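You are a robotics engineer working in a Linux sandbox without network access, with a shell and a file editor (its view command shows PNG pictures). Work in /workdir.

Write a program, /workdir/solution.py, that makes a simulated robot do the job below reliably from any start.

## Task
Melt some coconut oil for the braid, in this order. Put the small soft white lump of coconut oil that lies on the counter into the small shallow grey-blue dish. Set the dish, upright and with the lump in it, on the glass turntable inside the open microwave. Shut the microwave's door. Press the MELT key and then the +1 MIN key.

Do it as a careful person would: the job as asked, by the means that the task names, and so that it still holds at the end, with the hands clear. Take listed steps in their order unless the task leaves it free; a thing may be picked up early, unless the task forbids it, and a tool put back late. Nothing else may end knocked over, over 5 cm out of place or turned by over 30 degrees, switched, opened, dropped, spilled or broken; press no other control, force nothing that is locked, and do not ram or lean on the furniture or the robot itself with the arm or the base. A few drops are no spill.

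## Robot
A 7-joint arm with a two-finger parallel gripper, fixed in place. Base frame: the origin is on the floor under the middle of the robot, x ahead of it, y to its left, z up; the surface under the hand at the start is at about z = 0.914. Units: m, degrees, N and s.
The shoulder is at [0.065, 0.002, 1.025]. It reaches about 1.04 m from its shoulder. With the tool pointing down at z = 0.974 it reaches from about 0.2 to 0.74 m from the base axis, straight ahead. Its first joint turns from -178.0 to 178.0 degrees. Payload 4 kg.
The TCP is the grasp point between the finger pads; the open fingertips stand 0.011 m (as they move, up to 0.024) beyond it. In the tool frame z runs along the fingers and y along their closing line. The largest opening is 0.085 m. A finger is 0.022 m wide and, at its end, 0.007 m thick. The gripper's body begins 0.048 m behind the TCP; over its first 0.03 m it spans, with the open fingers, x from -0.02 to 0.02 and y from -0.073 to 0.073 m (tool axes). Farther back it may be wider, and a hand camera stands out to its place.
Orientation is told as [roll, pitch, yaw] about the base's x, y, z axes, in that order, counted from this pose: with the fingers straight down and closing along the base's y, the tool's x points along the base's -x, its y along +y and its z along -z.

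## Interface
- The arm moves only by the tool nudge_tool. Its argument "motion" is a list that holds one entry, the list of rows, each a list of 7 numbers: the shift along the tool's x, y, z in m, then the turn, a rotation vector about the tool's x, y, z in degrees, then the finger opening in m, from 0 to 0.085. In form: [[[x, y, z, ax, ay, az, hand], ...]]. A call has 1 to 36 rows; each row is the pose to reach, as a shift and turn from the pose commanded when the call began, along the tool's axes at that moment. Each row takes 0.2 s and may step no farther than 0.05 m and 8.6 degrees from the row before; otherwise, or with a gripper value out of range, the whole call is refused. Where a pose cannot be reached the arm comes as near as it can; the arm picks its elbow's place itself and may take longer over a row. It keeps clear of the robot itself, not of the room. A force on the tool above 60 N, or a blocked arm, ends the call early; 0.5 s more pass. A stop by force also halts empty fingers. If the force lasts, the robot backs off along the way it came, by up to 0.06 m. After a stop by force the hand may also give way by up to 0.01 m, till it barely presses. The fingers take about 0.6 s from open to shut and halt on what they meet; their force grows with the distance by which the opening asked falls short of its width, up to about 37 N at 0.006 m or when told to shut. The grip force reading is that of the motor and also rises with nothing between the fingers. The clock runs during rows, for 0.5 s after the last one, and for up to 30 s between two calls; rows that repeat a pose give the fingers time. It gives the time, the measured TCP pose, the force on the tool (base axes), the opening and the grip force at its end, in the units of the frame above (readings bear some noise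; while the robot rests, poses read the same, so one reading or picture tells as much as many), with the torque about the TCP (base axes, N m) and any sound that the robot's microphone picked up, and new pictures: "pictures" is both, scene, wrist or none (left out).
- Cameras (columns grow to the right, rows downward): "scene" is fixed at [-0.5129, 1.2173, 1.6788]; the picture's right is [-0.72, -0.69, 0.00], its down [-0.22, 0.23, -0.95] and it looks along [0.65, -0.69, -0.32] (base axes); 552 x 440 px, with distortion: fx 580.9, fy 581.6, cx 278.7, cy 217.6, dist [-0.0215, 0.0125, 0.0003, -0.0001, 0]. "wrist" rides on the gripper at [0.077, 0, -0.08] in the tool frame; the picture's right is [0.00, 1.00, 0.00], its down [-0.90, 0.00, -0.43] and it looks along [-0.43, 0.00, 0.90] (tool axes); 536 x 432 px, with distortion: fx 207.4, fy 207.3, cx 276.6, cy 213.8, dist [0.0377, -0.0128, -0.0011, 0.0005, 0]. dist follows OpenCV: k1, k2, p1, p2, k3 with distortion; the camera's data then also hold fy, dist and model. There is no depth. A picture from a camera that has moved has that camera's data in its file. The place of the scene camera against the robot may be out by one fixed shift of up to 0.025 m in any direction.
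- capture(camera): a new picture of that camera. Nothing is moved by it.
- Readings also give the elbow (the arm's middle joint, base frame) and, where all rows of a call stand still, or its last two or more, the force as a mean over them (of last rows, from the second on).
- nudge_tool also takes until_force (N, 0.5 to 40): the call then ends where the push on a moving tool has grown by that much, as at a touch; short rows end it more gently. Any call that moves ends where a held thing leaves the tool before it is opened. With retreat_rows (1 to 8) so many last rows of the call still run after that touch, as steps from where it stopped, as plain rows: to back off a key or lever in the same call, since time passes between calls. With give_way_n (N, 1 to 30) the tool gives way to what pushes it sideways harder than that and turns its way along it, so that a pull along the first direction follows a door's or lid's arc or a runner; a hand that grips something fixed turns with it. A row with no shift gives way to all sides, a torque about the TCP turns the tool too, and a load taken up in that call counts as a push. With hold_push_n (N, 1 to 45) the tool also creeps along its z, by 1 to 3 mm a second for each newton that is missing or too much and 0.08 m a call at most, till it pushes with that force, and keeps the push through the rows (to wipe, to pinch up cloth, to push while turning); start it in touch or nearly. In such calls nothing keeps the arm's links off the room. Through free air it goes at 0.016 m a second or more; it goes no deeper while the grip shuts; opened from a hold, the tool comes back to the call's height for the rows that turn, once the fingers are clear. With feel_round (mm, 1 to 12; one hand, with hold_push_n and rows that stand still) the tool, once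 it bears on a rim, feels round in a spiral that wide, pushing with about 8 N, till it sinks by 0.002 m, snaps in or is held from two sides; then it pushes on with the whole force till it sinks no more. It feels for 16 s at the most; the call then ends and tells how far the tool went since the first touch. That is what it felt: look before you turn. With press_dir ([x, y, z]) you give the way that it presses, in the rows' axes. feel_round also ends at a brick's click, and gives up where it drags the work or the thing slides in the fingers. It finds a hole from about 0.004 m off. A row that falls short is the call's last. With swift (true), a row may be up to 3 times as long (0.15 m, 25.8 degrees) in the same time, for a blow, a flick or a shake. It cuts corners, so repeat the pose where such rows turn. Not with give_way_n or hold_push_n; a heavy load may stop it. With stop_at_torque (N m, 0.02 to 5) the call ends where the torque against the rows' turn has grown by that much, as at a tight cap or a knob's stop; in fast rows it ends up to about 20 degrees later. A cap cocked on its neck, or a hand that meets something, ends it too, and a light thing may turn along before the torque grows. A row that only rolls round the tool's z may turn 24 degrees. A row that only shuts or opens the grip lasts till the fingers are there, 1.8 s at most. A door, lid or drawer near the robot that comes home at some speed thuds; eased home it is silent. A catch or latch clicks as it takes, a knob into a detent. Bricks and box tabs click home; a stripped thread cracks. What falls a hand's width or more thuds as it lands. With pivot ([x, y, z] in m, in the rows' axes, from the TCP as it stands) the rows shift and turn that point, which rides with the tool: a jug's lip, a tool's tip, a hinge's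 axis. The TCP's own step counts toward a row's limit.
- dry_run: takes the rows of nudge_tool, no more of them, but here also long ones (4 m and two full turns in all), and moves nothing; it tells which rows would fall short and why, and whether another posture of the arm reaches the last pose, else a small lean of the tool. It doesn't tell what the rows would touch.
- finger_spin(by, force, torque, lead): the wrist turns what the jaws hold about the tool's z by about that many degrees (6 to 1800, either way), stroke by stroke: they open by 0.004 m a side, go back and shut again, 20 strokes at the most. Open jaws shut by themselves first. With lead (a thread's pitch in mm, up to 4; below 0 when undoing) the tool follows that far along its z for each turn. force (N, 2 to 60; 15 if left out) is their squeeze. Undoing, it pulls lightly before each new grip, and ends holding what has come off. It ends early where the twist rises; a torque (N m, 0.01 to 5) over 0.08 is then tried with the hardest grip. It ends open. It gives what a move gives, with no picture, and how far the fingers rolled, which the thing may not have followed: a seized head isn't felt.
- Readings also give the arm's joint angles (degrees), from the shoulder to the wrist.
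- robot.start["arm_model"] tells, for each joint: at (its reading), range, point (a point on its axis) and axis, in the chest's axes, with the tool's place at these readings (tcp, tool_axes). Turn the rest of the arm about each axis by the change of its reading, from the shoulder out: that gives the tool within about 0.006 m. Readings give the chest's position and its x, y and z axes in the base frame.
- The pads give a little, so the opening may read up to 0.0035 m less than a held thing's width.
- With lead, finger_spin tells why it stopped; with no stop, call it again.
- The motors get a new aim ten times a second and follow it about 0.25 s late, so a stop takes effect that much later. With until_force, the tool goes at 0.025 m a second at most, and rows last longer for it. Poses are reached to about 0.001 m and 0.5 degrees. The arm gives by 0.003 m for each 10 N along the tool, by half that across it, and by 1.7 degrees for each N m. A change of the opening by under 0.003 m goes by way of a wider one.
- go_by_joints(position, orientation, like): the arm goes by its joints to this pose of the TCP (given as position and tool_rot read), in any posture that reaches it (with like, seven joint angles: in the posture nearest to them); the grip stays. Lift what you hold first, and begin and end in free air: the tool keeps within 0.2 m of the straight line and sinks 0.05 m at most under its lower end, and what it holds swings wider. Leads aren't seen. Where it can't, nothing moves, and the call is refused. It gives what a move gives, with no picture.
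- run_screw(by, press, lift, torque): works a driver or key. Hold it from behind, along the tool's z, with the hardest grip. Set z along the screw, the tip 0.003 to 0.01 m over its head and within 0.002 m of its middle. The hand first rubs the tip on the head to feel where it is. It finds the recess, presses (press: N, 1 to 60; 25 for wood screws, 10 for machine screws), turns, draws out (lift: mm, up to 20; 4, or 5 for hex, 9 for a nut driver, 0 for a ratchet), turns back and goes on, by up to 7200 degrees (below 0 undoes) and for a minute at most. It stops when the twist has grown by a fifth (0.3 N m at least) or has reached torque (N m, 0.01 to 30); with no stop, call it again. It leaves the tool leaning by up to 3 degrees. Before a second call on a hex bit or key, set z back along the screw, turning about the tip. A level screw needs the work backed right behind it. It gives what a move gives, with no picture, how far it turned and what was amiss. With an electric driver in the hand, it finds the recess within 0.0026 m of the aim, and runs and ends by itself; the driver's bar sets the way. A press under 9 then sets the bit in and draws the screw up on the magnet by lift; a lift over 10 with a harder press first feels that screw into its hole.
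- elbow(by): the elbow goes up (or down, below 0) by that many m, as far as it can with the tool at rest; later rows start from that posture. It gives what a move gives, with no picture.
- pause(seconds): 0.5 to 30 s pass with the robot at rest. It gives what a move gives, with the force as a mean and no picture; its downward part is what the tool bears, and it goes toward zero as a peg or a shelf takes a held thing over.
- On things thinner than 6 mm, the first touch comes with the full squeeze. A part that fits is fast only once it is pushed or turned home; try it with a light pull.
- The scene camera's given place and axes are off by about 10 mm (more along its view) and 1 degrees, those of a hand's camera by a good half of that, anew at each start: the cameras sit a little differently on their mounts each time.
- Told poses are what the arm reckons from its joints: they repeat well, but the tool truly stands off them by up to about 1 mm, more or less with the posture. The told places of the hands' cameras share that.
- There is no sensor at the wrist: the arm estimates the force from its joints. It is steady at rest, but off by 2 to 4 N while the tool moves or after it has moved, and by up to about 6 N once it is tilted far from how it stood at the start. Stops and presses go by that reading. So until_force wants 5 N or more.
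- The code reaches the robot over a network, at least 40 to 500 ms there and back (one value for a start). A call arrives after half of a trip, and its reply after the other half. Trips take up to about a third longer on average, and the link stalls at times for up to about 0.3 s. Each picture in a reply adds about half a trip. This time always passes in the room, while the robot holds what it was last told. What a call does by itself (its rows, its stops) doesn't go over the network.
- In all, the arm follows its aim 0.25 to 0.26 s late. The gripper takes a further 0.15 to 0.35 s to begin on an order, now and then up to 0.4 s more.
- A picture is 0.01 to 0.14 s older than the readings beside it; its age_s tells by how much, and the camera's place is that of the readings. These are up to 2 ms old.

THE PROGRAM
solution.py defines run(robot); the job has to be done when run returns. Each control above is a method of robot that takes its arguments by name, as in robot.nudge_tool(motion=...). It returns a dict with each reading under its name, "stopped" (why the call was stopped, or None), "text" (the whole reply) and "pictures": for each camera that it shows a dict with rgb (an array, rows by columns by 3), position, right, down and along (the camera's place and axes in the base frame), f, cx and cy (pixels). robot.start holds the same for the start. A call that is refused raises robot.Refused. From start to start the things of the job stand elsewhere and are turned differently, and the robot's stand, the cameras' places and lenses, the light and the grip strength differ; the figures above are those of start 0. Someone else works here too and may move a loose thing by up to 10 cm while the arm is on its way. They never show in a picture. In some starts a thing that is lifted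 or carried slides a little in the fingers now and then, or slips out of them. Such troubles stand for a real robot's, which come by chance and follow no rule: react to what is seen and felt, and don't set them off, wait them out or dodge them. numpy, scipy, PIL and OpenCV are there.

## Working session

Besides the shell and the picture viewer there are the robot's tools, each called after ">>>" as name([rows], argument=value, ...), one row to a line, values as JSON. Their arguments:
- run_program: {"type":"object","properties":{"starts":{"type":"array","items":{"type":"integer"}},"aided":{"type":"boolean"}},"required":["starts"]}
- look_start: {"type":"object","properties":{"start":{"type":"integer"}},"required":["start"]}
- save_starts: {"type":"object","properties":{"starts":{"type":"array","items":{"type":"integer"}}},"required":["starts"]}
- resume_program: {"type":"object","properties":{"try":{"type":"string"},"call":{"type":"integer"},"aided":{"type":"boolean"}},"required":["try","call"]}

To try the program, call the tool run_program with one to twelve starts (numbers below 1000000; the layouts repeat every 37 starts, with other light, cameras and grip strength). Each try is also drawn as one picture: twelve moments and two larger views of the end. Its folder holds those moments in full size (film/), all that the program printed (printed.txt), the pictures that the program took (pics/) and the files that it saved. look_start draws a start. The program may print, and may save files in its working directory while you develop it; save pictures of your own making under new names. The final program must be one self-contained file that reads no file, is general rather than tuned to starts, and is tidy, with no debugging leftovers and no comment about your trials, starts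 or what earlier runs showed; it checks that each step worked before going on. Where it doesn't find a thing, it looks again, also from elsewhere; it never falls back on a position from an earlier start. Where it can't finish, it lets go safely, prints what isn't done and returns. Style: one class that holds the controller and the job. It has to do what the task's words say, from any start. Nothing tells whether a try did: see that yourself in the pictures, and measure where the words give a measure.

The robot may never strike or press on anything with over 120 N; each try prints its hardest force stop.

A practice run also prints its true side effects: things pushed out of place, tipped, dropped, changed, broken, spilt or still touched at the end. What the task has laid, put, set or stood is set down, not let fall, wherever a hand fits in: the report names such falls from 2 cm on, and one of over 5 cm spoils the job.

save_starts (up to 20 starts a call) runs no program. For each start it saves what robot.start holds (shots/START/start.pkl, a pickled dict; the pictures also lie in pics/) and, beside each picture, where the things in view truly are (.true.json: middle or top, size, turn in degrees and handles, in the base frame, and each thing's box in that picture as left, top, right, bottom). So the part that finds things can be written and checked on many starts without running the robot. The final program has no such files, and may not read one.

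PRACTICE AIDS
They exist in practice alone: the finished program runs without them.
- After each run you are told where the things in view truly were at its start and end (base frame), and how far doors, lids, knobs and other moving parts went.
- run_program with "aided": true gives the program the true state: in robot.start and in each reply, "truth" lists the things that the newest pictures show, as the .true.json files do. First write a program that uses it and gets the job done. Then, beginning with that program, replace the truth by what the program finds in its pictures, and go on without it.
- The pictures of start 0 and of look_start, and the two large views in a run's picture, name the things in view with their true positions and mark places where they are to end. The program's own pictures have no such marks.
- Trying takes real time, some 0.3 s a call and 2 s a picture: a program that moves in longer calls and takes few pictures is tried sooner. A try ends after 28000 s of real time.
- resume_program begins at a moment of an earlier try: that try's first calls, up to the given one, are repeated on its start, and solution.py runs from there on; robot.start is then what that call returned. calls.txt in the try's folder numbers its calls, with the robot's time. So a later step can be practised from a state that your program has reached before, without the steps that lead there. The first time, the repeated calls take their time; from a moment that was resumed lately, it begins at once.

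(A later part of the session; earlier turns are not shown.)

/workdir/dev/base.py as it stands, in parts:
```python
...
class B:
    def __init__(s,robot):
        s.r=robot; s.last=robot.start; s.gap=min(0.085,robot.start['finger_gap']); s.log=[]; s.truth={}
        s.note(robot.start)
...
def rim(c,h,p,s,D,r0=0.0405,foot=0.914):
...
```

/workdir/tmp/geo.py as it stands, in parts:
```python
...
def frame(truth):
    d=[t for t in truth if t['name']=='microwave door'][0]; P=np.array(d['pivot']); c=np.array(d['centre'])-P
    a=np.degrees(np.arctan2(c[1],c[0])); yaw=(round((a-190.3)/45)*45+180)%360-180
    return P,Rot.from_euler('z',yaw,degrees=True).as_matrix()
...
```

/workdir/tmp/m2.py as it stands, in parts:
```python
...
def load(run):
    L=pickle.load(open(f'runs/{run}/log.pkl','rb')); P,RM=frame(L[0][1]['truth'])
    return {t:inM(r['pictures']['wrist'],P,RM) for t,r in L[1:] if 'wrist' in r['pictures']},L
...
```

View /workdir/tmp/a.png

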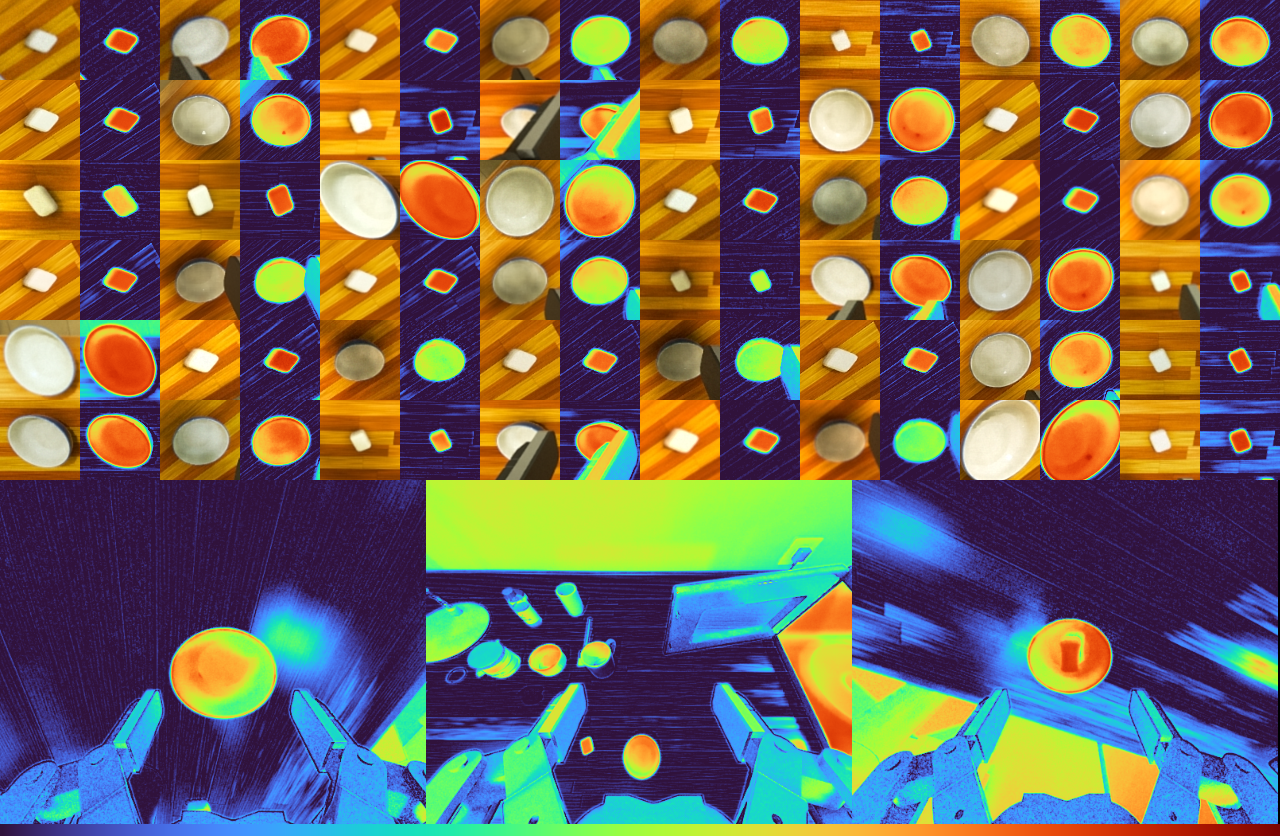

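```bash
cd /workdir; cat > dev/core.py <<'E'
"""Melt coconut oil: lump into the dish, dish into the microwave, door shut, MELT, +1 MIN.

Everything is found with the wrist camera. Once the microwave is found, all poses are in its
frame: the origin is on the floor under the door's hinge, x points into the cavity, y to the
left and z up. Lengths are in metres, angles in degrees and forces in newtons.
"""
from itertools import product
from types import SimpleNamespace

import cv2
import numpy as np
from scipy.ndimage import map_coordinates
from scipy.optimize import least_squares
from scipy.spatial.transform import Rotation

UP = np.array([0.0, 0.0, 1.0])
COUNTER = 0.914

# The arm and the hand.
TOOL_DOWN = np.diag([-1.0, 1.0, -1.0])
SHOULDER = np.array([0.06, 0.0, 1.025])
UPPER_ARM, FOREARM, HAND = 0.4208, 0.3143, 0.3095
OPEN = 0.085
TIP_EDGE = np.array([0.011, 0.0, 0.024])
WRIST_DOWN, WRIST_UP = 1, -1
HAND_BALLS = np.array(  # x, y, z and radius in the tool frame
    [(0, side * y, z, r) for side in (-1, 1) for y, z, r in
     ((0.01, 0.012, 0.016), (0.02, -0.02, 0.022), (0.04, -0.06, 0.024), (0.042, -0.095, 0.024))]
    + [(0.062, y, -0.16, 0.018) for y in (-0.033, 0, 0.033)]
    + [(0, 0, z, 0.039) for z in (-0.13, -0.16, -0.19, -0.22, -0.25)]
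    + [(0.08, 0, -0.111, 0.021), (-0.04, 0, -0.095, 0.02), (0, 0, -HAND, 0.06)])

# The microwave, in its own frame.
MOUTH = np.array([[0.02, -0.011, 1.154], [0.02, -0.345, 1.154],
                  [0.02, -0.345, 0.946], [0.02, -0.011, 0.946]])
CASING = np.array([  # low and high corners of its walls, panel, roof and floor
    [[0.019, -0.011, COUNTER], [0.34, 0.012, 1.185]],
    [[0.019, -0.442, COUNTER], [0.34, -0.345, 1.185]],
    [[-0.014, -0.442, COUNTER], [0.02, -0.365, 1.185]],
    [[0.019, -0.442, 1.154], [0.34, 0.012, 1.185]],
    [[0.019, -0.442, COUNTER], [0.34, 0.012, 0.946]]])
TURNTABLE = np.array([0.165, -0.178, 0.96])
DOOR_WIDTH, DOOR_OUTSIDE, DOOR_INSIDE, DOOR_BOTTOM, DOOR_TOP = 0.362, 0.011, -0.019, 0.93, 1.182
DISPLAY = np.array([-0.0125, -0.4067, 1.1205])
MELT_KEY = np.array([-0.0137, -0.4245, 1.064])
MINUTE_KEY = np.array([-0.0137, -0.4245, 1.05])

# The dish, the lump and the way they are held.
DISH_RADIUS, DISH_HEIGHT, DISH_FLOOR = 0.0415, 0.03, 0.007
PINCH_PITCH, WALL_SLOPE, PINCH_DEPTH, PINCH_OPENING = 22, 77, 0.015, 0.02
LUMP_HEIGHT = 0.016


def turn(yaw):
    return Rotation.from_euler("z", yaw, degrees=True).as_matrix()


def level(heading):
    return turn(heading)[:, 0]


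def bearing(vector):
    return np.degrees(np.arctan2(vector[1], vector[0]))


def wrap(angle, period=360):
    return (angle + period / 2) % period - period / 2


def aim(heading, pitch, roll=0):
    """Tool axes for fingers that point along heading, pitch below level, the camera on top."""
    angles = [heading, 90 + pitch, 180 + roll]
    return Rotation.from_euler("ZYZ", angles, degrees=True).as_matrix()


def finger_reach(gap):
    """How far the fingertips stand beyond the TCP at this opening."""
    return np.sqrt(0.057 ** 2 - (gap / 2 - 0.006) ** 2) - 0.033


class OilMelter:
    """The robot's controller and the job."""

    def __init__(self, robot):
        self.robot = robot
        self.reading = robot.start
        self.opening = OPEN
        self.origin, self.axes = np.zeros(3), np.eye(3)
        self.mount = np.zeros(6)
        picture, tool = robot.start["pictures"]["wrist"], self.tool
        self.lens = tool.T @ (picture["position"] - self.position)
        self.lens_axes = tool.T @ self.picture_axes(picture)
        self.door = None
        self.lump = self.dish = None

    # ------------------------------------------------------------------ the arm

    @property
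    def position(self):
        return self.axes.T @ (np.array(self.reading["position"]) - self.origin)

    @property
    def tool(self):
        turned = Rotation.from_euler("xyz", self.reading["tool_rot"], degrees=True)
        return self.axes.T @ turned.as_matrix() @ TOOL_DOWN

    @property
    def shoulder(self):
        return self.axes.T @ (SHOULDER - self.origin)

    def posture(self, position, tool, wrist):
        """Joint angles for a pose with the elbow up, and the wrist's distance from the shoulder."""
        arm = self.axes @ (position - HAND * tool[:, 2] - self.shoulder)
        span = np.linalg.norm(arm)
        bend = np.arccos(np.clip(
            (span ** 2 - UPPER_ARM ** 2 - FOREARM ** 2) / (2 * UPPER_ARM * FOREARM), -1, 1))
        swing = np.arctan2(arm[1], arm[0])
        lean = np.arccos(arm[2] / span) - np.arctan2(
            FOREARM * np.sin(bend), UPPER_ARM + FOREARM * np.cos(bend))
        forearm = Rotation.from_euler("ZY", [swing, lean + bend]).as_matrix()
        hand = forearm.T @ self.axes @ tool @ turn(180)
        twist = np.arctan2(wrist * hand[1, 2], wrist * hand[0, 2])
        spin = np.arctan2(wrist * hand[2, 1], -wrist * hand[2, 0])
        flex = wrist * np.arccos(np.clip(hand[2, 2], -1, 1))
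        return np.degrees([swing, lean, 0, bend, -twist, flex, -spin]), span

    def ease(self, position, tool, wrist):
        """Room left to the nearest limit of the arm, in degrees or steps of 2 mm of reach."""
        joints, span = self.posture(position, tool, wrist)
        return min(145 - joints[3], 117 - abs(joints[5]), 170 - abs(joints[4]),
                   170 - abs(joints[6]), (0.73 - span) / 0.002)

    def clearance(self, position, tool):
        """Distance of the hand from the microwave and its door."""
        balls = position + HAND_BALLS[:, :3] @ tool.T
        door = np.array([[-DOOR_OUTSIDE, -DOOR_WIDTH, COUNTER], [-DOOR_INSIDE, 0, DOOR_TOP]])
        boxes = [(balls, box) for box in CASING] + [(balls @ turn(-self.door), door)]
        return min((np.linalg.norm(points - np.clip(points, *box), axis=1)
                    - HAND_BALLS[:, 3]).min() for points, box in boxes)

    def send(self, poses, **options):
        """Run poses as rows and tell why the arm stopped early, if it did."""
        for first in range(0, len(poses), 36):
            here, tool = self.position, self.tool
            rows = [[*(tool.T @ (position - here)),
                     *Rotation.from_matrix(tool.T @ axes).as_rotvec(degrees=True), self.opening]
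                    for position, axes in poses[first:first + 36]]
            self.reading = self.robot.nudge_tool(
                motion=[np.array(rows).tolist()], pictures="none", **options)
            if self.reading["stopped"]:
                return self.reading["stopped"]
        return None

    def glide(self, way, step=0.04, **options):
        """Go through the poses of way with a soft start and end; tell why it stopped early."""
        way = [(self.position, self.tool), *way]
        legs = [(end - start, Rotation.from_matrix(before.T @ after).as_rotvec())
                for (start, before), (end, after) in zip(way, way[1:])]
        turn_step = np.radians(min(7.0, 250 * step))
        marks = np.cumsum([0] + [max(np.linalg.norm(shift) / step,
                                     np.linalg.norm(twist) / turn_step, 1e-6)
                                 for shift, twist in legs])
        count = np.arange(int(np.ceil(marks[-1])) + 2)
        speeds = np.minimum(1, np.minimum(count + 1, count[::-1] + 1) / 3)
        poses = []
        for mark in np.cumsum(speeds) * marks[-1] / speeds.sum():
            leg = min(np.searchsorted(marks, mark), len(legs)) - 1
            part = (mark - marks[leg]) / (marks[leg + 1] - marks[leg])
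            (start, before), (shift, twist) = way[leg], legs[leg]
            poses.append((start + part * shift,
                          before @ Rotation.from_rotvec(part * twist).as_matrix()))
        return self.send(poses + [way[-1]] * 2, **options)

    def move(self, *way, step=0.04):
        """Go through free air; it is an error if the arm does not get there."""
        stopped = self.glide(way, step)
        if stopped or np.linalg.norm(self.position - way[-1][0]) > 0.015:
            raise RuntimeError(f"the arm did not reach its place ({stopped or 'out of reach'})")

    def settle(self, position, tool):
        """Take out what is left of the error of the last move."""
        for _ in range(3):
            if np.linalg.norm(self.position - position) < 0.0008:
                break
            self.send([(position, tool)] * 3)

    def fingers(self, opening):
        self.opening = float(np.clip(opening, 0, OPEN))
        return self.send([(self.position, self.tool)] * 4)

    def by_joints(self, position, tool, wrist):
        angles = Rotation.from_matrix(self.axes @ tool @ TOOL_DOWN).as_euler("xyz", degrees=True)
        try:
            self.reading = self.robot.go_by_joints(
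                position=(self.origin + self.axes @ position).tolist(),
                orientation=angles.tolist(), like=self.posture(position, tool, wrist)[0].tolist())
        except self.robot.Refused:
            return False
        return not self.reading["stopped"]

    def unfold(self):
        """From any start, come to the plain posture: elbow up, camera on top."""
        ready = np.array([0.42, 0.0, 1.32]), aim(0, 35)
        self.move((np.array([0.42, 0.0, 1.25]), self.tool))
        if self.by_joints(*ready, WRIST_DOWN):
            return
        for heading in (90, -90, 0):
            if (self.by_joints(self.position, aim(heading, 80), WRIST_DOWN)
                    and self.by_joints(*ready, WRIST_DOWN)):
                return
        raise RuntimeError("the arm found no way into its working posture")

    def neutral(self, wrist):
        """A pose high over the counter in which the wrist is nearly straight."""
        heading = bearing(np.array([-0.45, -0.35, 0]) - self.shoulder)
        tool = aim(heading, 3 + 20 * wrist)
        return self.shoulder + 0.22 * level(heading) + 0.395 * UP + HAND * tool[:, 2], tool

    def bend_wrist(self, wrist):
        """Bend the wrist down for work from above, or up for work from the front."""
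        now = WRIST_DOWN if self.reading["joint angles"][5] > 0 else WRIST_UP
        if now == wrist:
            return
        here = self.position
        self.move((here + max(0, 1.12 - here[2]) * UP, self.tool), self.neutral(now))
        if not (self.by_joints(*self.neutral(wrist), wrist)
                or self.by_joints(*self.neutral(now), now)
                and self.by_joints(*self.neutral(wrist), wrist)):
            raise RuntimeError("the wrist could not be bent the other way")

    def overhead(self, point, heading):
        """Tool axes for work from above at point, leaning outward as far as the reach needs."""
        sideways = level(bearing(point - self.shoulder) - 90)
        for lean in range(0, 45, 5):
            tool = Rotation.from_rotvec(lean * sideways, degrees=True).as_matrix() @ aim(heading, 90)
            if self.posture(point, tool, WRIST_DOWN)[1] < 0.7:
                break
        return tool

    def free_heading(self, point, headings):
        """The first of the headings at which the hand has room above point."""
        return max(headings, key=lambda heading: min(
            0.03, self.clearance(point, self.overhead(point, heading))))

    # --------------------------------------------------------------- the camera

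    @staticmethod
    def picture_axes(picture):
        columns = np.column_stack([picture[name] for name in ("right", "down", "along")])
        return Rotation.from_matrix(columns).as_matrix()

    def look(self):
        return self.view_of(self.robot.capture(camera="wrist")["pictures"]["wrist"],
                            self.reading["finger_gap"])

    def view_of(self, picture, gap):
        """A picture with its camera, and how pale and how white each pixel is."""
        rgb = cv2.GaussianBlur(np.asarray(picture["rgb"], np.float32), (0, 0), 0.7)
        view = SimpleNamespace(
            rgb=rgb, white=rgb.min(axis=2), pale=rgb.min(axis=2) / (rgb.max(axis=2) + 25),
            position=np.array(picture["position"]), axes=self.picture_axes(picture),
            matrix=np.array([[picture["f"], 0, picture["cx"]],
                             [0, picture.get("fy", picture["f"]), picture["cy"]], [0, 0, 1]]),
            dist=np.array(picture.get("dist", np.zeros(5)), float))
        view.free = self.not_hand(view, gap)
        return view

    def not_hand(self, view, gap):
        """A mask of the pixels that the gripper does not cover."""
        half, tip = gap / 2, finger_reach(gap)
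        finger = [(0.012, half, half + 0.009, tip + 0.001), (0.012, half, half + 0.018, tip - 0.012),
                  (0.012, half, half + 0.018, tip - 0.04)]
        links = [(0.019, half - 0.003, half + 0.03, tip - 0.038), (0.02, 0, 0.075, -0.075)]
        palm = [(0.022, 0, 0.035, -0.046), (0.03, 0, 0.04, -0.08)]
        lens = self.lens + self.lens_axes @ self.mount[:3]
        axes = self.lens_axes @ Rotation.from_rotvec(self.mount[3:]).as_matrix()
        hand = np.zeros(view.white.shape, np.uint8)
        for part, side in product((finger, links, palm), (-1, 1)):
            corners = np.array([(sign * x, side * y, z) for x, *ys, z in part
                                for y in ys for sign in (-1, 1)])
            seen = (corners - lens) @ axes @ view.matrix.T
            cv2.fillConvexPoly(hand, cv2.convexHull((seen[:, :2] / seen[:, 2:]).astype(np.int32)), 1)
        return 1 - cv2.dilate(hand, np.ones((5, 5), np.uint8))

    def camera(self, view):
        """The camera's place and axes, corrected for how it sits on its mount."""
        place = view.position + view.axes @ self.mount[:3] - self.origin
        axes = view.axes @ Rotation.from_rotvec(self.mount[3:]).as_matrix()
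        return self.axes.T @ place, self.axes.T @ axes

    def project(self, view, points):
        """Pixels of points; those far outside the field of view come out negative."""
        place, axes = self.camera(view)
        seen = (np.asarray(points) - place) @ axes
        x, y = np.moveaxis(seen[..., :2] / np.maximum(seen[..., 2:], 1e-4), -1, 0)
        square = x * x + y * y
        k1, k2, p1, p2, k3 = view.dist[:5]
        gain = 1 + square * (k1 + square * (k2 + square * k3))
        bent = np.stack([x * gain + 2 * p1 * x * y + p2 * (square + 2 * x * x),
                         y * gain + 2 * p2 * x * y + p1 * (square + 2 * y * y)], axis=-1)
        pixels = bent * view.matrix.diagonal()[:2] + view.matrix[:2, 2]
        return np.where((square < 3.2)[..., None], pixels, -100.0)

    def rays(self, view, pixels):
        flat = cv2.undistortPoints(np.array(pixels, float).reshape(-1, 1, 2), view.matrix, view.dist)
        return np.column_stack([flat[:, 0], np.ones(len(flat))]) @ self.camera(view)[1].T

    def at_height(self, view, pixels, height):
        place, rays = self.camera(view)[0], self.rays(view, pixels)
        return place + rays * (height - place[2]) / np.minimum(rays[:, 2:], -1e-3)

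    @staticmethod
    def read(view, layer, pixels):
        """Values of a layer at pixels, and which of them are neither hidden nor outside."""
        where = np.moveaxis(pixels[..., ::-1], -1, 0)
        return map_coordinates(layer, where, order=1), map_coordinates(view.free, where, order=0) > 0

    def sample(self, view, layer, points):
        return self.read(view, layer, self.project(view, points))

    def view_pose(self, place, target, roll=0):
        """The tool pose that puts the camera at place with target just above the fingers."""
        line = target - place
        pitch = np.degrees(np.arctan2(-line[2], np.hypot(*line[:2])))
        tool = aim(bearing(line), pitch, roll) @ Rotation.from_euler("y", 15, degrees=True).as_matrix()
        return place - tool @ self.lens, tool

    # ------------------------------------------------------ finding the microwave

    def set_frame(self, x, y, yaw):
        self.origin, self.axes = np.array([x, y, 0.0]), turn(yaw)

    def mouth_outlines(self, view):
        """Four-cornered bright patches, their corners in clockwise order."""
        for threshold in (90, 130, 170):
            bright = cv2.morphologyEx((view.white > threshold).astype(np.uint8), cv2.MORPH_OPEN,
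                                      np.ones((3, 3), np.uint8))
            for contour in cv2.findContours(bright, cv2.RETR_LIST, cv2.CHAIN_APPROX_NONE)[0]:
                hull = cv2.convexHull(contour)
                if cv2.contourArea(contour) > max(700, 0.7 * cv2.contourArea(hull)):
                    corners = cv2.approxPolyDP(hull, 0.025 * cv2.arcLength(hull, True), True)
                    if len(corners) == 4:
                        yield corners[:, 0].astype(float)

    def spot_microwave(self, view):
        """Set the frame from a bright patch of the cavity's shape with a green display beside it."""
        def misfit(pose, corners):
            self.set_frame(*pose)
            return (self.project(view, MOUTH) - corners).ravel()

        green = view.rgb[..., 1] - view.rgb[..., 0]
        around = DISPLAY + np.array(list(product([0], np.linspace(-0.04, 0.04, 21),
                                                 np.linspace(-0.025, 0.025, 13))))
        found = []
        for outline, first in product(list(self.mouth_outlines(view)), range(4)):
            corners = np.roll(outline, first, axis=0)
            self.set_frame(0, 0, 0)
            left, right = self.at_height(view, corners[:2], MOUTH[0, 2])
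            if not 0.2 < np.linalg.norm(left - right) < 0.5:
                continue
            fit = least_squares(misfit, [*left[:2], bearing(left - right) - 90], args=(corners,))
            error = np.abs(misfit(fit.x, corners)).max() / np.linalg.norm(corners[0] - corners[2])
            if error < 0.08 and (self.sample(view, green, around)[0] > 12).sum() > 5:
                found.append((error, tuple(fit.x)))
        self.set_frame(*(min(found)[1] if found else (0, 0, 0)))
        return bool(found)

    def mouth_edges(self, view, span):
        """For each side of the cavity's mouth, the pixels where dark turns to bright."""
        offsets = np.arange(-span - 3, span + 3.1, 0.25)
        edges = []
        for start, end in zip(MOUTH, np.roll(MOUTH, -1, axis=0)):
            points = start + np.linspace(0.08, 0.92, 24)[:, None] * (end - start)
            pixels = self.project(view, points)
            along = self.project(view, points + 0.01 * (end - start)) - pixels
            inward = along[:, ::-1] * [-1, 1] / (np.linalg.norm(along, axis=1)[:, None] + 1e-9)
            lines, seen = self.read(view, view.rgb[..., 1],
                                    pixels[:, None] + offsets[:, None] * inward[:, None])
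            found = []
            for pixel, normal, line, clear in zip(pixels, inward, lines, seen):
                at = 12 + np.argmax((line[8:] - line[:-8])[8:-8])
                rise = np.maximum.accumulate(line[at - 12:at + 13])
                if clear[at - 12:at + 13].all() and rise[-1] - rise[0] > 90:
                    middle = np.interp((rise[0] + rise[-1]) / 2, rise, offsets[at - 12:at + 13])
                    found.append(pixel + middle * normal)
            if len(found) > 5:
                edges.append((view, start, end, np.array(found)))
        return edges

    def fit_microwave(self, views):
        """Fit the microwave's place and the camera's mount to the cavity's edges in all views."""
        def misfit(values):
            self.set_frame(*values[:3])
            self.mount = values[3:9]
            errors = [values[3:6] / 0.005, values[6:9] / 0.01, values[9:] / 0.5]
            for view, start, end, pixels in edges:
                place, axes = self.camera(view)
                normal = np.cross(start - place, end - place)
                normal *= view.matrix[0, 0] / np.linalg.norm((normal @ axes)[:2])
                errors.append(self.rays(view, pixels) @ normal - values[9])
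            return np.concatenate(errors)

        values = np.r_[self.origin[:2], bearing(self.axes[:, 0]), self.mount, 0]
        for span, scale in ((20, 3.0), (8, 1.0), (3, 0.7)):
            edges = [edge for view in views for edge in self.mouth_edges(view, span)]
            values = least_squares(misfit, values, loss="soft_l1", f_scale=scale, x_scale="jac").x
            errors = np.abs(misfit(values)[7:])
        return len(edges) >= 3 * len(views) and np.median(errors) < 0.6

    def find_microwave(self):
        """Look round for the open microwave, then measure it and the camera from close by."""
        for x, y, heading in ((0.42, 0, 0), (0.42, 0.05, -55), (0.28, 0.3, 45), (0.45, 0.1, -25),
                              (0.38, 0.2, 20), (0.42, 0.1, -85), (0.15, 0.4, 70)):
            self.set_frame(0, 0, 0)
            self.move((np.array([x, y, 1.32]), aim(heading, 30)))
            views = [self.look()]
            if not (self.spot_microwave(views[0]) and self.fit_microwave(views)):
                continue
            for place, roll in (((-0.36, -0.4, 1.32), 0), ((-0.28, -0.19, 1.2), -55),
                                ((-0.25, -0.33, 1.26), -115)):
                self.move(self.view_pose(np.array(place), MOUTH.mean(axis=0), roll))
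                views.append(self.look())
                good = self.fit_microwave(views)
                if self.door is None:
                    self.door = self.door_angle(views[-1])
            if good:
                return
            self.move(self.neutral(WRIST_DOWN))
        raise RuntimeError("the open microwave was not found")

    def door_angle(self, view):
        """The opening at which the door's free edge and lower edge best part dark from bright."""
        heights = np.linspace(DOOR_BOTTOM + 0.02, DOOR_TOP - 0.02, 30)[:, None] * UP
        lengths = np.linspace(0.1, DOOR_WIDTH - 0.02, 30)[:, None] * [0, -1, 0]
        red = np.sqrt(view.rgb[..., 0])

        def contrast(angle):
            axes = turn(-angle)
            beyond = (axes.T @ self.camera(view)[0])[1] < -DOOR_WIDTH
            edge = heights + [-DOOR_OUTSIDE if beyond else -DOOR_INSIDE, -DOOR_WIDTH, 0]
            foot = lengths + [-DOOR_INSIDE, 0, DOOR_BOTTOM]
            total = 0
            for line, outward in ((edge, [-0.003, -0.004, 0]), (foot, [0.003, 0, -0.004])):
                outer, seen = self.sample(view, red, (line + outward) @ axes.T)
                inner, also = self.sample(view, red, (line - outward) @ axes.T)
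                total += np.clip(outer - inner, -4, 4)[seen & also].sum()
            return total

        return max(np.arange(30, 105, 0.5), key=contrast)

    # ---------------------------------------------- finding the dish and the lump

    def rim_fit(self, view, centre):
        """Fit a level circle to the edge of the pale patch round centre."""
        spokes = np.array([level(angle) for angle in range(0, 360, 5)])
        radii = np.arange(0.028, 0.058, 0.0005)
        white = np.sqrt(view.white + 10)
        circle = np.array([*centre[:2], DISH_RADIUS])
        for slack in (0.01, 0.005, 0.003):
            middle = np.array([*circle[:2], centre[2]])
            lines, seen = self.sample(view, white, middle + radii[:, None] * spokes[:, None])
            drops = (lines[:, :-6] - lines[:, 6:]) * (seen[:, :-6] & seen[:, 6:])
            near = np.abs(radii[3:-3] - circle[2]) < slack
            visible = seen[:, np.abs(radii - circle[2]) < 0.003].all(axis=1)
            sharp = visible & ((drops * near).max(axis=1) > 1.0)
            if sharp.sum() < 18:
                return None
            edge = middle + (radii[3:-3][(drops * near).argmax(axis=1)][:, None] * spokes)[sharp]
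            fit = least_squares(
                lambda c: np.r_[np.linalg.norm(edge[:, :2] - c[:2], axis=1) - c[2], c[2] - DISH_RADIUS],
                circle, loss="cauchy", f_scale=0.001)
            circle = fit.x
        on_circle = (np.abs(fit.fun[:-1]) < 0.0015).sum()
        inside, seen = self.sample(view, view.pale, middle + 0.034 * spokes)
        if on_circle < max(18, 0.65 * visible.sum()) or np.median(inside[seen]) < 0.35:
            return None
        return SimpleNamespace(place=np.array([*circle[:2], centre[2] - DISH_HEIGHT]),
                               radius=circle[2], share=on_circle / len(spokes))

    def dishes(self, view, around, spread):
        """Pale round rims of the dish's size and height near a place, the best first."""
        steps = np.arange(-spread - 0.05, spread + 0.05, 0.002)
        grid = around + DISH_HEIGHT * UP + np.stack(np.meshgrid(steps, steps, [0]), axis=-1)[:, :, 0]
        pale, seen = self.sample(view, view.pale, grid)
        distance = 0.002 * np.hypot(*np.mgrid[-25:26, -25:26])

        def ring_mean(radius):
            ring = (np.abs(distance - radius) < 0.002).astype(np.float32)
            count = cv2.filter2D(seen.astype(np.float32), -1, ring)
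            return cv2.filter2D(pale * seen, -1, ring) / np.maximum(count, 0.3 * ring.sum())

        score = ring_mean(DISH_RADIUS - 0.004) - ring_mean(DISH_RADIUS + 0.005)
        found = []
        for _ in range(6):
            row, column = np.unravel_index(score.argmax(), score.shape)
            if score[row, column] < 0.12:
                break
            cv2.circle(score, (int(column), int(row)), 12, 0, -1)
            dish = self.rim_fit(view, grid[row, column])
            if dish and abs(dish.radius - DISH_RADIUS) < 0.003:
                found.append(dish)
        return sorted(found, key=lambda dish: abs(dish.radius - DISH_RADIUS) / 0.006 - dish.share)

    def lumps(self, view, around, spread):
        """Small, sharply outlined white blocks with bare counter round them, the best first."""
        found = []
        for threshold in (0.22, 0.35, 0.5):
            mask = (view.pale > threshold).astype(np.uint8) * view.free
            for contour in cv2.findContours(mask, cv2.RETR_LIST, cv2.CHAIN_APPROX_NONE)[0]:
                if not 12 < len(contour) < 500:
                    continue
                outline = self.at_height(view, contour, COUNTER + 0.6 * LUMP_HEIGHT)
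                flat = (outline[:, :2] - around[:2]).astype(np.float32)
                middle, sides, angle = cv2.minAreaRect(flat)
                if (np.hypot(*middle) > spread or not 0.012 < min(sides) < 0.04
                        or not 0.018 < max(sides) < 0.052
                        or cv2.contourArea(flat) < 0.68 * sides[0] * sides[1]):
                    continue
                centre = np.array([*(around[:2] + middle), outline[0, 2]])
                outward = (outline - centre) / np.linalg.norm(outline - centre, axis=1)[:, None]
                inner = np.median(self.sample(view, view.pale, outline - 0.005 * outward)[0])
                outer, seen = self.sample(view, view.pale, outline + 0.005 * outward)
                if seen.mean() < 0.6:
                    continue
                contrast = inner - np.percentile(outer[seen], 80)
                if contrast > 0.22:
                    blur = abs(threshold - (inner + np.median(outer[seen])) / 2)
                    found.append(SimpleNamespace(
                        place=np.array([*centre[:2], COUNTER]), width=min(sides), length=max(sides),
                        heading=angle + 90 * (sides[1] > sides[0]), score=contrast - blur))
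        return sorted(found, key=lambda lump: -lump.score)

    def holds_lump(self, view, dish):
        return self.lump_in_dish

    def close_look(self, place):
        """A picture from straight above a place on the counter."""
        outward = bearing(place - self.shoulder)
        lens = place + 0.2 * UP
        tool = self.overhead(lens - 0.08 * UP - 0.077 * level(outward), outward)
        self.move((lens - tool @ self.lens, tool))
        return self.look()

    def search(self, finder, hint):
        """Look for a thing at hint, then all over the counter; return it as seen from close by."""
        def confirm(place):
            for _ in range(3):
                view = self.close_look(place)
                found = finder(view, place, 0.13)
                if not found:
                    return None
                moved, place = np.linalg.norm(found[0].place - place), found[0].place
                if moved < 0.025:
                    found[0].view = view
                    return found[0]
            return None

        self.bend_wrist(WRIST_DOWN)
        thing = None if hint is None else confirm(hint)
        for x, y in ((-0.4, -0.47), (-0.6, -0.5), (-0.25, -0.45), (-0.45, -0.62)):
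            if thing:
                break
            target = np.array([x, y + 0.14, COUNTER])
            self.move((self.position + max(0, 1.12 - self.position[2]) * UP, self.tool),
                      self.view_pose(np.array([x, y, 1.32]), target))
            tried = []
            for candidate in finder(self.look(), target, 0.42):
                if not thing and all(np.linalg.norm(candidate.place - old) > 0.03 for old in tried):
                    tried.append(candidate.place)
                    thing = confirm(candidate.place)
        return thing

    # ---------------------------------------------------------------- the lump

    def lump_in_fingers(self, view):
        spots = np.array(list(product((-0.004, 0.002, 0.008), (-0.003, 0, 0.003), (0.014, 0.02))))
        pale = self.sample(view, view.pale, self.position + spots @ self.tool.T)[0]
        return np.percentile(pale, 70) > 0.35

    def pick_lump(self, lump):
        """Take the lump across its width with a light squeeze and lift it over the dish's rim."""
        outward = bearing(lump.place - self.shoulder)
        ahead = outward + wrap(lump.heading - outward, 180)
        heading = self.free_heading(lump.place + 0.03 * UP, [ahead, outward + wrap(ahead + 180 - outward)])
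        tool = self.overhead(lump.place + 0.06 * UP, heading)
        grasp = lump.place + 0.004 * UP - finger_reach(lump.width) * tool[:, 2]
        self.opening = lump.width + 0.02
        self.move((grasp + 0.035 * UP, tool))
        again = self.lumps(self.look(), lump.place, 0.006)
        if not again:
            return False
        if self.glide([(grasp, tool)], step=0.008, until_force=8):
            self.move((grasp + 0.05 * UP, tool), step=0.015)
            return False
        self.settle(grasp, tool)
        for squeeze in (0.002, 0.0052):
            self.fingers(lump.width - squeeze)
            if self.reading["grip_force"] > 1.2:
                break
        lost = self.glide([(grasp + (DISH_HEIGHT + 0.009) * UP, tool)], step=0.012)
        return not lost and self.lump_in_fingers(self.look())

    def lay_lump(self):
        """Carry the lump low to where the dish now is and lay it on the dish's floor."""
        def holding(place, tool):
            return place + 0.004 * UP - finger_reach(self.opening) * tool[:, 2], tool

        over = (DISH_HEIGHT + 0.009) * UP
        for _ in range(4):
            outward = bearing(self.dish - self.shoulder)
            heading = self.free_heading(self.dish + 0.04 * UP, outward + np.array([0, -40, 40, -80, 80]))
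            tool = self.overhead(self.dish + 0.065 * UP, heading)
            if self.glide([holding(self.dish + over, tool)], step=0.025):
                return False
            view = self.look()
            found = self.dishes(view, self.dish, 0.12)
            if found and np.linalg.norm(found[0].place - self.dish) < 0.005 and found[0].share > 0.3:
                self.dish = found[0].place
                break
            for side in (0, 0.08, -0.08):
                if found:
                    break
                spot = self.dish + over - 0.13 * level(outward) + side * level(outward + 90)
                if self.glide([holding(spot, aim(outward, 50))], step=0.025):
                    return False
                found = self.dishes(self.look(), self.dish, 0.2)
            if not found:
                return False
            self.dish = found[0].place
        else:
            return False
        self.glide([holding(self.dish + over, tool),
                    holding(self.dish + (DISH_FLOOR + 0.002) * UP, tool)], step=0.008, until_force=6)
        self.fingers(self.opening + 0.007)
        self.move((self.position + 0.05 * UP, self.tool), step=0.015)
        return True

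    def give_up_lump(self):
        """Lay down whatever the fingers still hold, and lift them."""
        self.fingers(self.opening + 0.012)
        self.move((self.position + 0.05 * UP, self.tool), step=0.02)

    def fill_dish(self):
        """Bring the lump into the dish; return once it is seen there."""
        for _ in range(7):
            self.opening = OPEN
            dish = self.search(self.dishes, self.dish)
            if dish is None:
                raise RuntimeError("the dish was not found upright on the counter")
            self.dish = dish.place
            if self.holds_lump(dish.view, dish):
                return
            lump = self.search(self.lumps, self.lump)
            if lump is None:
                raise RuntimeError("the lump was not found")
            self.lump = lump.place
            self.lump_in_dish = self.pick_lump(lump) and self.lay_lump()
            if not self.lump_in_dish:
                self.lump = np.array([*self.position[:2], COUNTER])
                self.give_up_lump()
        raise RuntimeError("the lump could not be brought into the dish")

    # ---------------------------------------------------------------- the dish

    @staticmethod
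    def pinch(foot, heading):
        """The pose in which the pads lie along the right-hand wall of a dish standing at foot."""
        slope, pitch = np.radians([WALL_SLOPE, PINCH_PITCH])
        along, down = np.array([1.0, 0, 0]), np.array([0, np.cos(slope), -np.sin(slope)])
        dip = np.arcsin(np.sin(pitch) / np.sin(slope))
        z = np.cos(dip) * along + np.sin(dip) * down
        x = np.sin(dip) * along - np.cos(dip) * down
        corner = ([0, 0.001 - DISH_RADIUS, DISH_HEIGHT] + PINCH_DEPTH * down
                  + PINCH_DEPTH / np.tan(2 * dip) * along)
        swing = turn(heading - bearing(z))
        return (foot + swing @ (corner - TIP_EDGE[2] * z + TIP_EDGE[0] * x),
                swing @ np.column_stack([x, np.cross(z, x), z]))

    def plan_setting(self):
        """The place on the turntable, and the heading, that leave the arm and hand most room."""
        def merit(plan):
            foot, heading = plan
            pose = self.pinch(foot + 0.012 * UP, heading)
            return (min(self.ease(*pose, WRIST_UP), 12) + min(self.clearance(*pose), 0.016) / 0.001
                    - np.linalg.norm(foot - TURNTABLE) / 0.005 - abs(heading - 10) / 20)

        return max(((TURNTABLE + [x, y, 0], heading) for x, y, heading in product(
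            np.arange(-0.06, 0.001, 0.01), (-0.02, -0.01, 0, 0.01), range(0, 35, 5))), key=merit)

    def plan_pinch(self, porch, last):
        """The heading from which the dish is best taken and carried to the porch."""
        def merit(heading):
            poses = [self.pinch(self.dish + part * (porch - self.dish), heading + part * (last - heading))
                     for part in (0, 0.25, 0.5, 0.75)]
            poses.append(self.hover(*poses[0]))
            return (min(22, *(self.ease(*pose, WRIST_UP) for pose in poses))
                    + min(0.03, *(self.clearance(*pose) for pose in poses)) / 0.001
                    - abs(heading - 25) / 8)

        return max(range(-45, 95, 5), key=merit)

    @staticmethod
    def hover(position, tool, distance=0.045):
        return position + distance * (0.9 * UP - 0.4 * tool[:, 2]), tool

    def take_dish(self, porch, last):
        """Pinch the dish's wall and lift it a little; return the heading, or None."""
        self.opening = PINCH_OPENING
        self.bend_wrist(WRIST_UP)
        for _ in range(4):
            heading = self.plan_pinch(porch, last)
            grasp, tool = self.pinch(self.dish, heading)
            self.move((grasp + 0.05 * UP - 0.06 * level(heading), tool))
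            found = self.dishes(self.look(), self.dish, 0.15)
            if not found:
                return None
            moved, self.dish = np.linalg.norm(found[0].place - self.dish), found[0].place
            if moved > 0.01:
                continue
            grasp, tool = self.pinch(self.dish, heading)
            self.move(self.hover(grasp, tool, 0.028), step=0.02)
            still = self.rim_fit(self.look(), self.dish + DISH_HEIGHT * UP)
            if still is None or np.linalg.norm(still.place - self.dish) > 0.006:
                continue
            if self.glide([(grasp, tool)], step=0.006, until_force=8):
                self.move(self.hover(grasp, tool), step=0.015)
                continue
            self.settle(grasp, tool)
            self.fingers(0)
            if self.reading["finger_gap"] > 0.002:
                return heading
            self.release_dish()
        return None

    def release_dish(self, rise=0.045):
        self.fingers(PINCH_OPENING)
        self.move(self.hover(self.position, self.tool, rise), step=0.01)

    def carry(self, *way):
        """Carry the dish through places of its foot; tell whether it is still in the fingers."""
        lost = self.glide([self.pinch(foot, heading) for foot, heading in way], step=0.02)
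        self.look()
        return not lost and self.reading["finger_gap"] > 0.002

    def load_dish(self):
        """Take the dish to the turntable and set it down there."""
        goal, last = self.plan_setting()
        porch = np.array([-0.065, goal[1], COUNTER])
        heading = self.take_dish(porch, last)
        if heading is None:
            return False
        low, high = 0.015 * UP, (goal[2] - COUNTER + 0.012) * UP
        clear = np.array([min(self.dish[0], porch[0]), *self.dish[1:]])
        if not (self.carry((self.dish + low, heading))
                and self.carry((clear + low, heading), (porch + low, last))
                and self.carry((porch + high, last))
                and self.carry((goal + 0.012 * UP, last))):
            raise RuntimeError("lost the dish")
        self.glide([self.pinch(goal - 0.002 * UP, last)], step=0.003, until_force=5)
        self.look()
        self.fingers(PINCH_OPENING)
        start, tool = self.position, self.tool
        raised = start + 0.021 * UP - 0.02 * tool[:, 2] * [1, 1, 0]
        self.move((raised, tool), (raised - [0.16, 0, 0], tool), step=0.012)
        self.opening = OPEN
        self.move(self.view_pose(np.array([-0.14, -0.23, 1.16]), goal))
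        self.look()
        return True

    # ------------------------------------------------------ the door and the keys

    @staticmethod
    def door_pose(angle, heading, pitch, gap=0.0):
        """The pose in which the shut fingers touch the outside of the door near its free edge."""
        outward, along = -turn(-angle)[:, 0], -turn(-angle)[:, 1]
        corner = DOOR_WIDTH * along + (DOOR_OUTSIDE + gap) * outward + 1.12 * UP
        slant = heading + angle - 90
        if slant > 0:
            tip = corner + 0.022 * level(heading)
        else:
            tip = corner - (0.022 + 0.02 * min(1, -slant / 60)) * along
        tool = aim(heading, pitch)
        return tip - tool @ (TIP_EDGE + [0, 0.007, 0]), tool

    def shut_door(self):
        """Hook the door's free edge, swing it round and ease it into its latch."""
        def sweep(plan, angles, gap=0.0):
            first, last, pitch = plan
            return [self.door_pose(angle, last + (first - last) * angle / self.door, pitch, gap)
                    for angle in angles]

        def merit(plan):
            poses = sweep(plan, np.linspace(self.door, 0, 9))
            return (min(20, *(self.ease(*pose, WRIST_UP) for pose in poses))
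                    - abs(plan[0] + self.door - 115) / 4 - abs(plan[1] - 15) / 5 - abs(plan[2] - 15) / 5)

        plan = max(product(np.arange(100, 135, 5) - self.door, (-5, 5, 15, 25), (5, 15, 25)), key=merit)
        hook, tool = sweep(plan, [self.door], 0.018)[0]
        behind = hook - 0.06 * tool[:, 2]
        self.opening = 0.0
        self.move((behind + 0.13 * turn(-self.door)[:, 0] + 0.02 * UP, tool), (behind, tool))
        self.move((hook, tool), step=0.015)
        self.move(*sweep(plan, np.linspace(self.door, 8, 37)), step=0.018)
        for force in (15, 25, 35):
            stopped = self.glide(sweep(plan, [5, 2.5, 0]) + sweep(plan, [0], -0.0004 * force - 0.003),
                                 step=0.003, until_force=force)
            clicked = "click" in str(self.reading.get("heard"))
            self.move(*sweep(plan, [0], 0.07), step=0.02)
            view = self.look()
            if clicked:
                return
        raise RuntimeError("the door did not latch")

    def read_display(self):
        """Face the panel; return the lit digits as a picture and how far they lie from DISPLAY."""
        self.move((DISPLAY + [-0.07, -0.005, -0.065], aim(0, 10)))
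        view = self.look()
        across, upward = np.meshgrid(np.arange(0.032, -0.032, -0.00025), np.arange(0.017, -0.017, -0.00025))
        offsets = np.stack([0 * across, across, upward], axis=-1)
        green = self.sample(view, view.rgb[..., 1], DISPLAY + offsets)[0]
        red = self.sample(view, view.rgb[..., 0], DISPLAY + offsets)[0]
        lit = (green > (np.percentile(green, 97) + np.median(green)) / 2) & (green > red)
        if lit.mean() < 0.03:
            raise RuntimeError("the display was not found")
        low, high = np.percentile(offsets[lit], [0.5, 99.5], axis=0)
        return lit, (low + high) / 2

    def press(self, key, before):
        """Press a key with the fingertips' upper edge till the display answers."""
        tool = aim(0, 30)
        touch = key - tool @ TIP_EDGE
        ready = touch - [0.01, 0, 0]
        for force in (7, 10, 13):
            self.move((ready - [0.01, 0, 0], tool), (ready, tool), step=0.02)
            self.settle(ready, tool)
            self.glide([(touch + [0.008, 0, 0], tool)], step=0.002, until_force=force)
            self.move((ready - [0.01, 0, 0], tool), step=0.015)
            after = self.read_display()[0]
            changed = cv2.erode((before != after).astype(np.uint8), np.ones((5, 5), np.uint8))
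            if changed.sum() > 30:
                return after
        raise RuntimeError("the display did not answer the key")

    # ----------------------------------------------------------------- the job

    def run(self):
        self.lump_in_dish = False
        self.unfold()
        self.find_microwave()
        for _ in range(4):
            self.fill_dish()
            if self.load_dish():
                break
        self.shut_door()
        digits, shift = self.read_display()
        digits = self.press(MELT_KEY + shift, digits)
        self.press(MINUTE_KEY + shift, digits)
        self.move((self.position + [-0.08, 0, 0.06], self.tool))


def run(robot):
    OilMelter(robot).run()
E
cat > dev/wrap.py <<'E'


# ---- development wrapper
import pickle, sys, time, traceback
np.set_printoptions(suppress=True, precision=4, linewidth=200)
class Dev(OilMelter):
    def __init__(s, robot):
        s.log=[]; s.truth={}; s.lines=[]; s.low=9; s.tf=None
        super().__init__(robot); s.keep(robot.start)
    def say(s,*a): s.lines.append(f"{s.reading['clock']:6.1f} "+' '.join(str(x) for x in a))
    def keep(s,rep):
        for t in rep.get('truth') or []: s.truth[t['name']]=t
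        if s.tf is None and 'microwave door' in s.truth:
            d=s.truth['microwave door']; P=np.array(d['pivot']); yaw=wrap(round((bearing(np.array(d['centre'])-P)-190.3)/45)*45); s.tf=(P,yaw)
    def true(s,n):
        t=s.truth.get(n)
        return None if t is None else s.axes.T@(np.array(t['centre'])-s.origin)
    def look(s):
        rep=s.robot.capture(camera='wrist'); s.keep(rep)
        who='/'.join(f.name for f in traceback.extract_stack()[-4:-1])
        s.log.append(dict(who=who,picture=rep['pictures']['wrist'],reading={k:v for k,v in s.reading.items() if k not in('pictures','truth')},origin=s.origin,axes=s.axes,mount=np.array(s.mount),door=s.door,truth=rep.get('truth'),dish=s.dish,lump=s.lump))
        s.say('LOOK',len(s.log)-1,who,*([] if not s.truth else ['dish',s.true('melting dish'),s.truth.get('melting dish',{}).get('tilt'),'lump',s.true('coconut oil lump')]))
        return s.view_of(rep['pictures']['wrist'],s.reading['finger_gap'])
    def send(s,poses,**o):
        st=super().send(poses,**o); r=s.reading
        who=[f.name for f in traceback.extract_stack()[:-1] if f.name not in('glide','move','run','traced')][-1]
        s.say('  ',who,len(poses),s.position,'e%.1f'%(1000*np.linalg.norm(s.position-poses[-1][0])),'J',[round(j) for j in r['joint angles']],'el%.2f'%r['elbow'][2],'F',r['wrist_force'],'g',r['finger_gap'],r['grip_force'],r.get('heard',''),(st or '')[:70])
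        return st
def trace(name):
    f=getattr(OilMelter,name)
    def show(v):
        if isinstance(v,SimpleNamespace): return {k:show(x) for k,x in vars(v).items() if k!='view'}
        if isinstance(v,(list,tuple)): return [show(x) for x in v[:3]]
        if isinstance(v,np.ndarray) and v.size>9: return '.'
        if isinstance(v,(float,np.floating)): return round(float(v),4)
        return v
    def traced(s,*a,**k):
        t=time.process_time(); r=f(s,*a,**k); extra=''
        if name=='fit_microwave':
            extra=f'mount {s.mount*[1e3,1e3,1e3,57.3,57.3,57.3]}'
            if s.tf: extra+=f' err {1000*turn(-s.tf[1])@(s.origin+s.axes@MELT_KEY-s.tf[0]-turn(s.tf[1])@MELT_KEY)} yaw {wrap(bearing(s.axes[:,0])-s.tf[1]):.2f}'
        s.say(name,'->',str(show(r)).replace('array',''),extra,'(%.1fs)'%(time.process_time()-t)); return r
    setattr(Dev,name,traced)
for n in ('by_joints spot_microwave fit_microwave door_angle dishes lumps holds_lump lump_in_fingers pick_lump lay_lump plan_setting plan_pinch take_dish carry load_dish read_display lamp_lit dish_in_hand dish_inside lump_marks').split():
    if hasattr(OilMelter,n): trace(n)
def run(robot):
    d=Dev(robot)
    try: d.run()
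    except Exception: d.say(traceback.format_exc()); print('EXC',traceback.format_exc()[-400:])
    finally:
        open('trace.txt','w').write('\n'.join(d.lines)+'\n'); pickle.dump(d.log,open('log.pkl','wb'))
E
cat > tmp/off.py <<'E'
import sys,pickle,json; sys.path.insert(0,'dev'); sys.path.insert(0,'tmp')
import numpy as np,cv2
from types import SimpleNamespace
import core; from core import *
np.set_printoptions(suppress=True, precision=4, linewidth=200)
START=pickle.load(open('shots/0/start.pkl','rb'))
def job(): return OilMelter(SimpleNamespace(start=START))
def at(e):
    j=job(); j.reading=e['reading']; j.origin=e['origin']; j.axes=e['axes']; j.mount=e['mount']; j.door=e['door']; j.dish=e['dish']; j.lump=e['lump']
    return j,j.view_of(e['picture'],e['reading']['finger_gap'])
def log(run): return pickle.load(open(f'runs/{run}/log.pkl','rb'))
def sheet(ims,cols,out='tmp/a.png',s=1):
    ims=[cv2.resize(np.ascontiguousarray(i),None,fx=s,fy=s,interpolation=cv2.INTER_AREA) for i in ims]; ims+=[np.zeros_like(ims[0])]*(-len(ims)%cols)
    cv2.imwrite(out,np.vstack([np.hstack(ims[i:i+cols]) for i in range(0,len(ims),cols)]))
def tag(im,t):
    im=np.ascontiguousarray(im[...,::-1]).astype(np.uint8); cv2.putText(im,str(t),(3,18),0,.6,(255,255,0),2); return im
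def true(j,e,n):
    t=[t for t in e['truth'] or [] if t['name']==n]
    return j.axes.T@(np.array(t[0]['centre'])-j.origin) if t else None
E
cat > tmp/t1.py <<'E'
from off import *
from geo import frame
import time
L=pickle.load(open('runs/004_start24/log.pkl','rb')); P,RM=frame(L[0][1]['truth']); L=dict(L)
j=job(); V=[j.view_of(L[t]['pictures']['wrist'],0.085) for t in 'abcd']
t=time.time(); print(j.spot_microwave(V[0]),j.origin,bearing(j.axes[:,0]),P,time.time()-t)
for k in range(1,5): print(j.fit_microwave(V[:k]),j.origin,bearing(j.axes[:,0]),j.mount*[1e3,1e3,1e3,57.3,57.3,57.3],time.time()-t)
print([j.door_angle(v) for v in V])
ims=[]
for t in 'npqr':
    v=j.view_of(L[t]['pictures']['wrist'],L[t]['finger_gap']); print(t,j.dishes(v,np.array([-.3,-.3,COUNTER]),.15)); im=v.rgb.copy(); im[(v.free-cv2.erode(v.free,np.ones((3,3))))>0]=(0,255,255); ims.append(tag(im,t))
sheet(ims[:2],2,s=.8)
v=j.view_of(L['']['pictures']['wrist'],0.085); print(j.lumps(v,np.array([-.4,-.33,COUNTER]),.42),j.dishes(v,np.array([-.4,-.33,COUNTER]),.42))
j.door=80; seen=set()
for i in range(37):
    T=json.load(open(f'shots/{i}/pics/000_scene.true.json'))['things']+json.load(open(f'shots/{i}/pics/000_wrist.true.json'))['things']
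    j.origin,j.axes=frame(T); key=tuple(np.round(j.shoulder,2))
    if key in seen: continue
    seen.add(key); j.dish=j.axes.T@(np.array([t for t in T if t['name']=='melting dish'][0]['centre'])-j.origin)*[1,1,0]+COUNTER*UP
    vs=[j.view_pose(np.array(p),MOUTH.mean(0),r) for p,r in (((-0.36, -0.4, 1.32), 0), ((-0.28, -0.19, 1.2), -55),((-0.25, -0.33, 1.26), -115))]+[j.view_pose(np.array([x,y,1.32]),np.array([x,y+.14,COUNTER])) for x,y in((-0.4, -0.47), (-0.6, -0.5), (-0.25, -0.45), (-0.45, -0.62))]
    g,h=j.plan_setting(); ps=j.pinch(g+0.012*UP,h); hp=j.plan_pinch(np.array([-.065,g[1],COUNTER]),h)
    print(i,j.shoulder[:2],[round(j.ease(*v,1)) for v in vs],g[:2],h,round(j.ease(*ps,-1)),round(j.clearance(*ps),3),hp,round(j.ease(*j.pinch(j.dish,hp),-1)))
print([round(j.clearance(*v),3) for v in vs])
E
python3 tmp/t1.py 2>&1 | cut -c1-330 || true; PYTHONPATH=tmp true
```

```text
True [1.0094 0.0792 0.    ] -45.298310500782904 [1.016 0.083 0.   ] 0.02276325225830078
True [1.01   0.0821 0.    ] -44.901720508942965 [-0.0023  0.4973  0.4222  0.2408 -0.2707  0.3519] 0.06606292724609375
True [1.0122 0.0852 0.    ] -44.52026992611372 [-0.1177 -1.5355  3.0598  0.2191 -0.555   0.133 ] 0.1347672939300537
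True [1.0156 0.0845 0.    ] -44.848495734802924 [-2.7515 -0.6763  5.8312  0.447  -0.4021  0.2886] 0.23445987701416016
True [1.0155 0.0845 0.    ] -44.92466603239827 [-3.0297 -1.0218  4.9758  0.3731 -0.3684  0.3197] 0.35504603385925293
[np.float64(82.0), np.float64(81.5), np.float64(81.0), np.float64(37.5)]
n [namespace(place=array([-0.2987, -0.3215,  0.914 ]), radius=np.float64(0.04240526765540544), share=np.float64(1.0))]
p [namespace(place=array([-0.2958, -0.3225,  0.914 ]), radius=np.float64(0.042535011270998825), share=np.float64(0.6805555555555556))]
q [namespace(place=array([-0.2977, -0.322 ,  0.914 ]), radius=np.float64(0.04255605490052919), share=np.float64(1.0))]
r [namespace(place=array([-0.2993, -0.3214,  0.914 ]), radius=np.float64(0.042727019582270036), share=np.float64(1.0))]
[namespace(place=array([-0.5605, -0.326 ,  0.914 ]), width=0.026751244440674782, length=0.04265391081571579, heading=114.47798728942871, score=np.float32(0.72950804)), namespace(place=array([-0.5607, -0.3256,  0.914 ]), width=0.025337660685181618, length=0.039982330054044724, heading=114.45511436462402, score=np.float32(0.720976
0 [-0.6173 -0.7347] [21, 46, 49, 33, 38, 31, 7] [ 0.165 -0.178] 10 20 0.007 5 22
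2 [-0.6   -0.877] [40, 57, 56, 48, 45, 40, 32] [ 0.105 -0.178] 25 9 0.012 25 44
3 [-0.5176 -0.734 ] [21, 43, 50, 35, 29, 34, -10] [ 0.165 -0.178] 10 55 0.007 -10 25
4 [-0.51  -0.767] [25, 49, 53, 41, 37, 38, -7] [ 0.165 -0.178] 10 44 0.007 5 22
7 [-0.46  -0.717] [22, 40, 44, 35, 24, 33, -21] [ 0.165 -0.178] 10 66 0.007 25 24
10 [-0.41  -0.667] [19, 32, 37, 20, 17, 25, -15] [ 0.165 -0.178] 10 50 0.007 0 29
11 [-0.4179 -0.7347] [27, 42, 43, 38, 28, 37, -19] [ 0.165 -0.178] 10 64 0.007 0 22
13 [-0.66  -0.717] [21, 46, 40, 30, 25, 28, 9] [ 0.165 -0.178] 15 14 0.007 15 23
21 [-0.61  -0.767] [25, 52, 56, 37, 38, 34, 11] [ 0.165 -0.178] 15 17 0.007 0 23
22 [-0.4674 -0.7842] [29, 46, 52, 42, 38, 41, -21] [ 0.165 -0.178] 10 50 0.007 5 24
27 [-0.66  -0.817] [33, 64, 57, 40, 41, 33, 23] [ 0.105 -0.198] 15 10 0.013 15 25
28 [-0.5176 -0.8344] [34, 51, 62, 47, 43, 43, 23] [ 0.165 -0.178] 10 15 0.007 15 22
30 [-0.4674 -0.8846] [44, 45, 66, 49, 49, 48, 38] [ 0.165 -0.178] 15 16 0.007 25 27
33 [-0.51  -0.717] [20, 40, 48, 31, 23, 32, -13] [ 0.165 -0.178] 10 63 0.007 10 26
35 [-0.7177 -0.7347] [26, 54, 40, 31, 28, 25, 15] [ 0.105 -0.188] 15 12 0.013 5 23
[np.float64(0.265), np.float64(0.102), np.float64(0.118), np.float64(0.339), np.float64(0.476), np.float64(0.194), np.float64(0.44)]
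```

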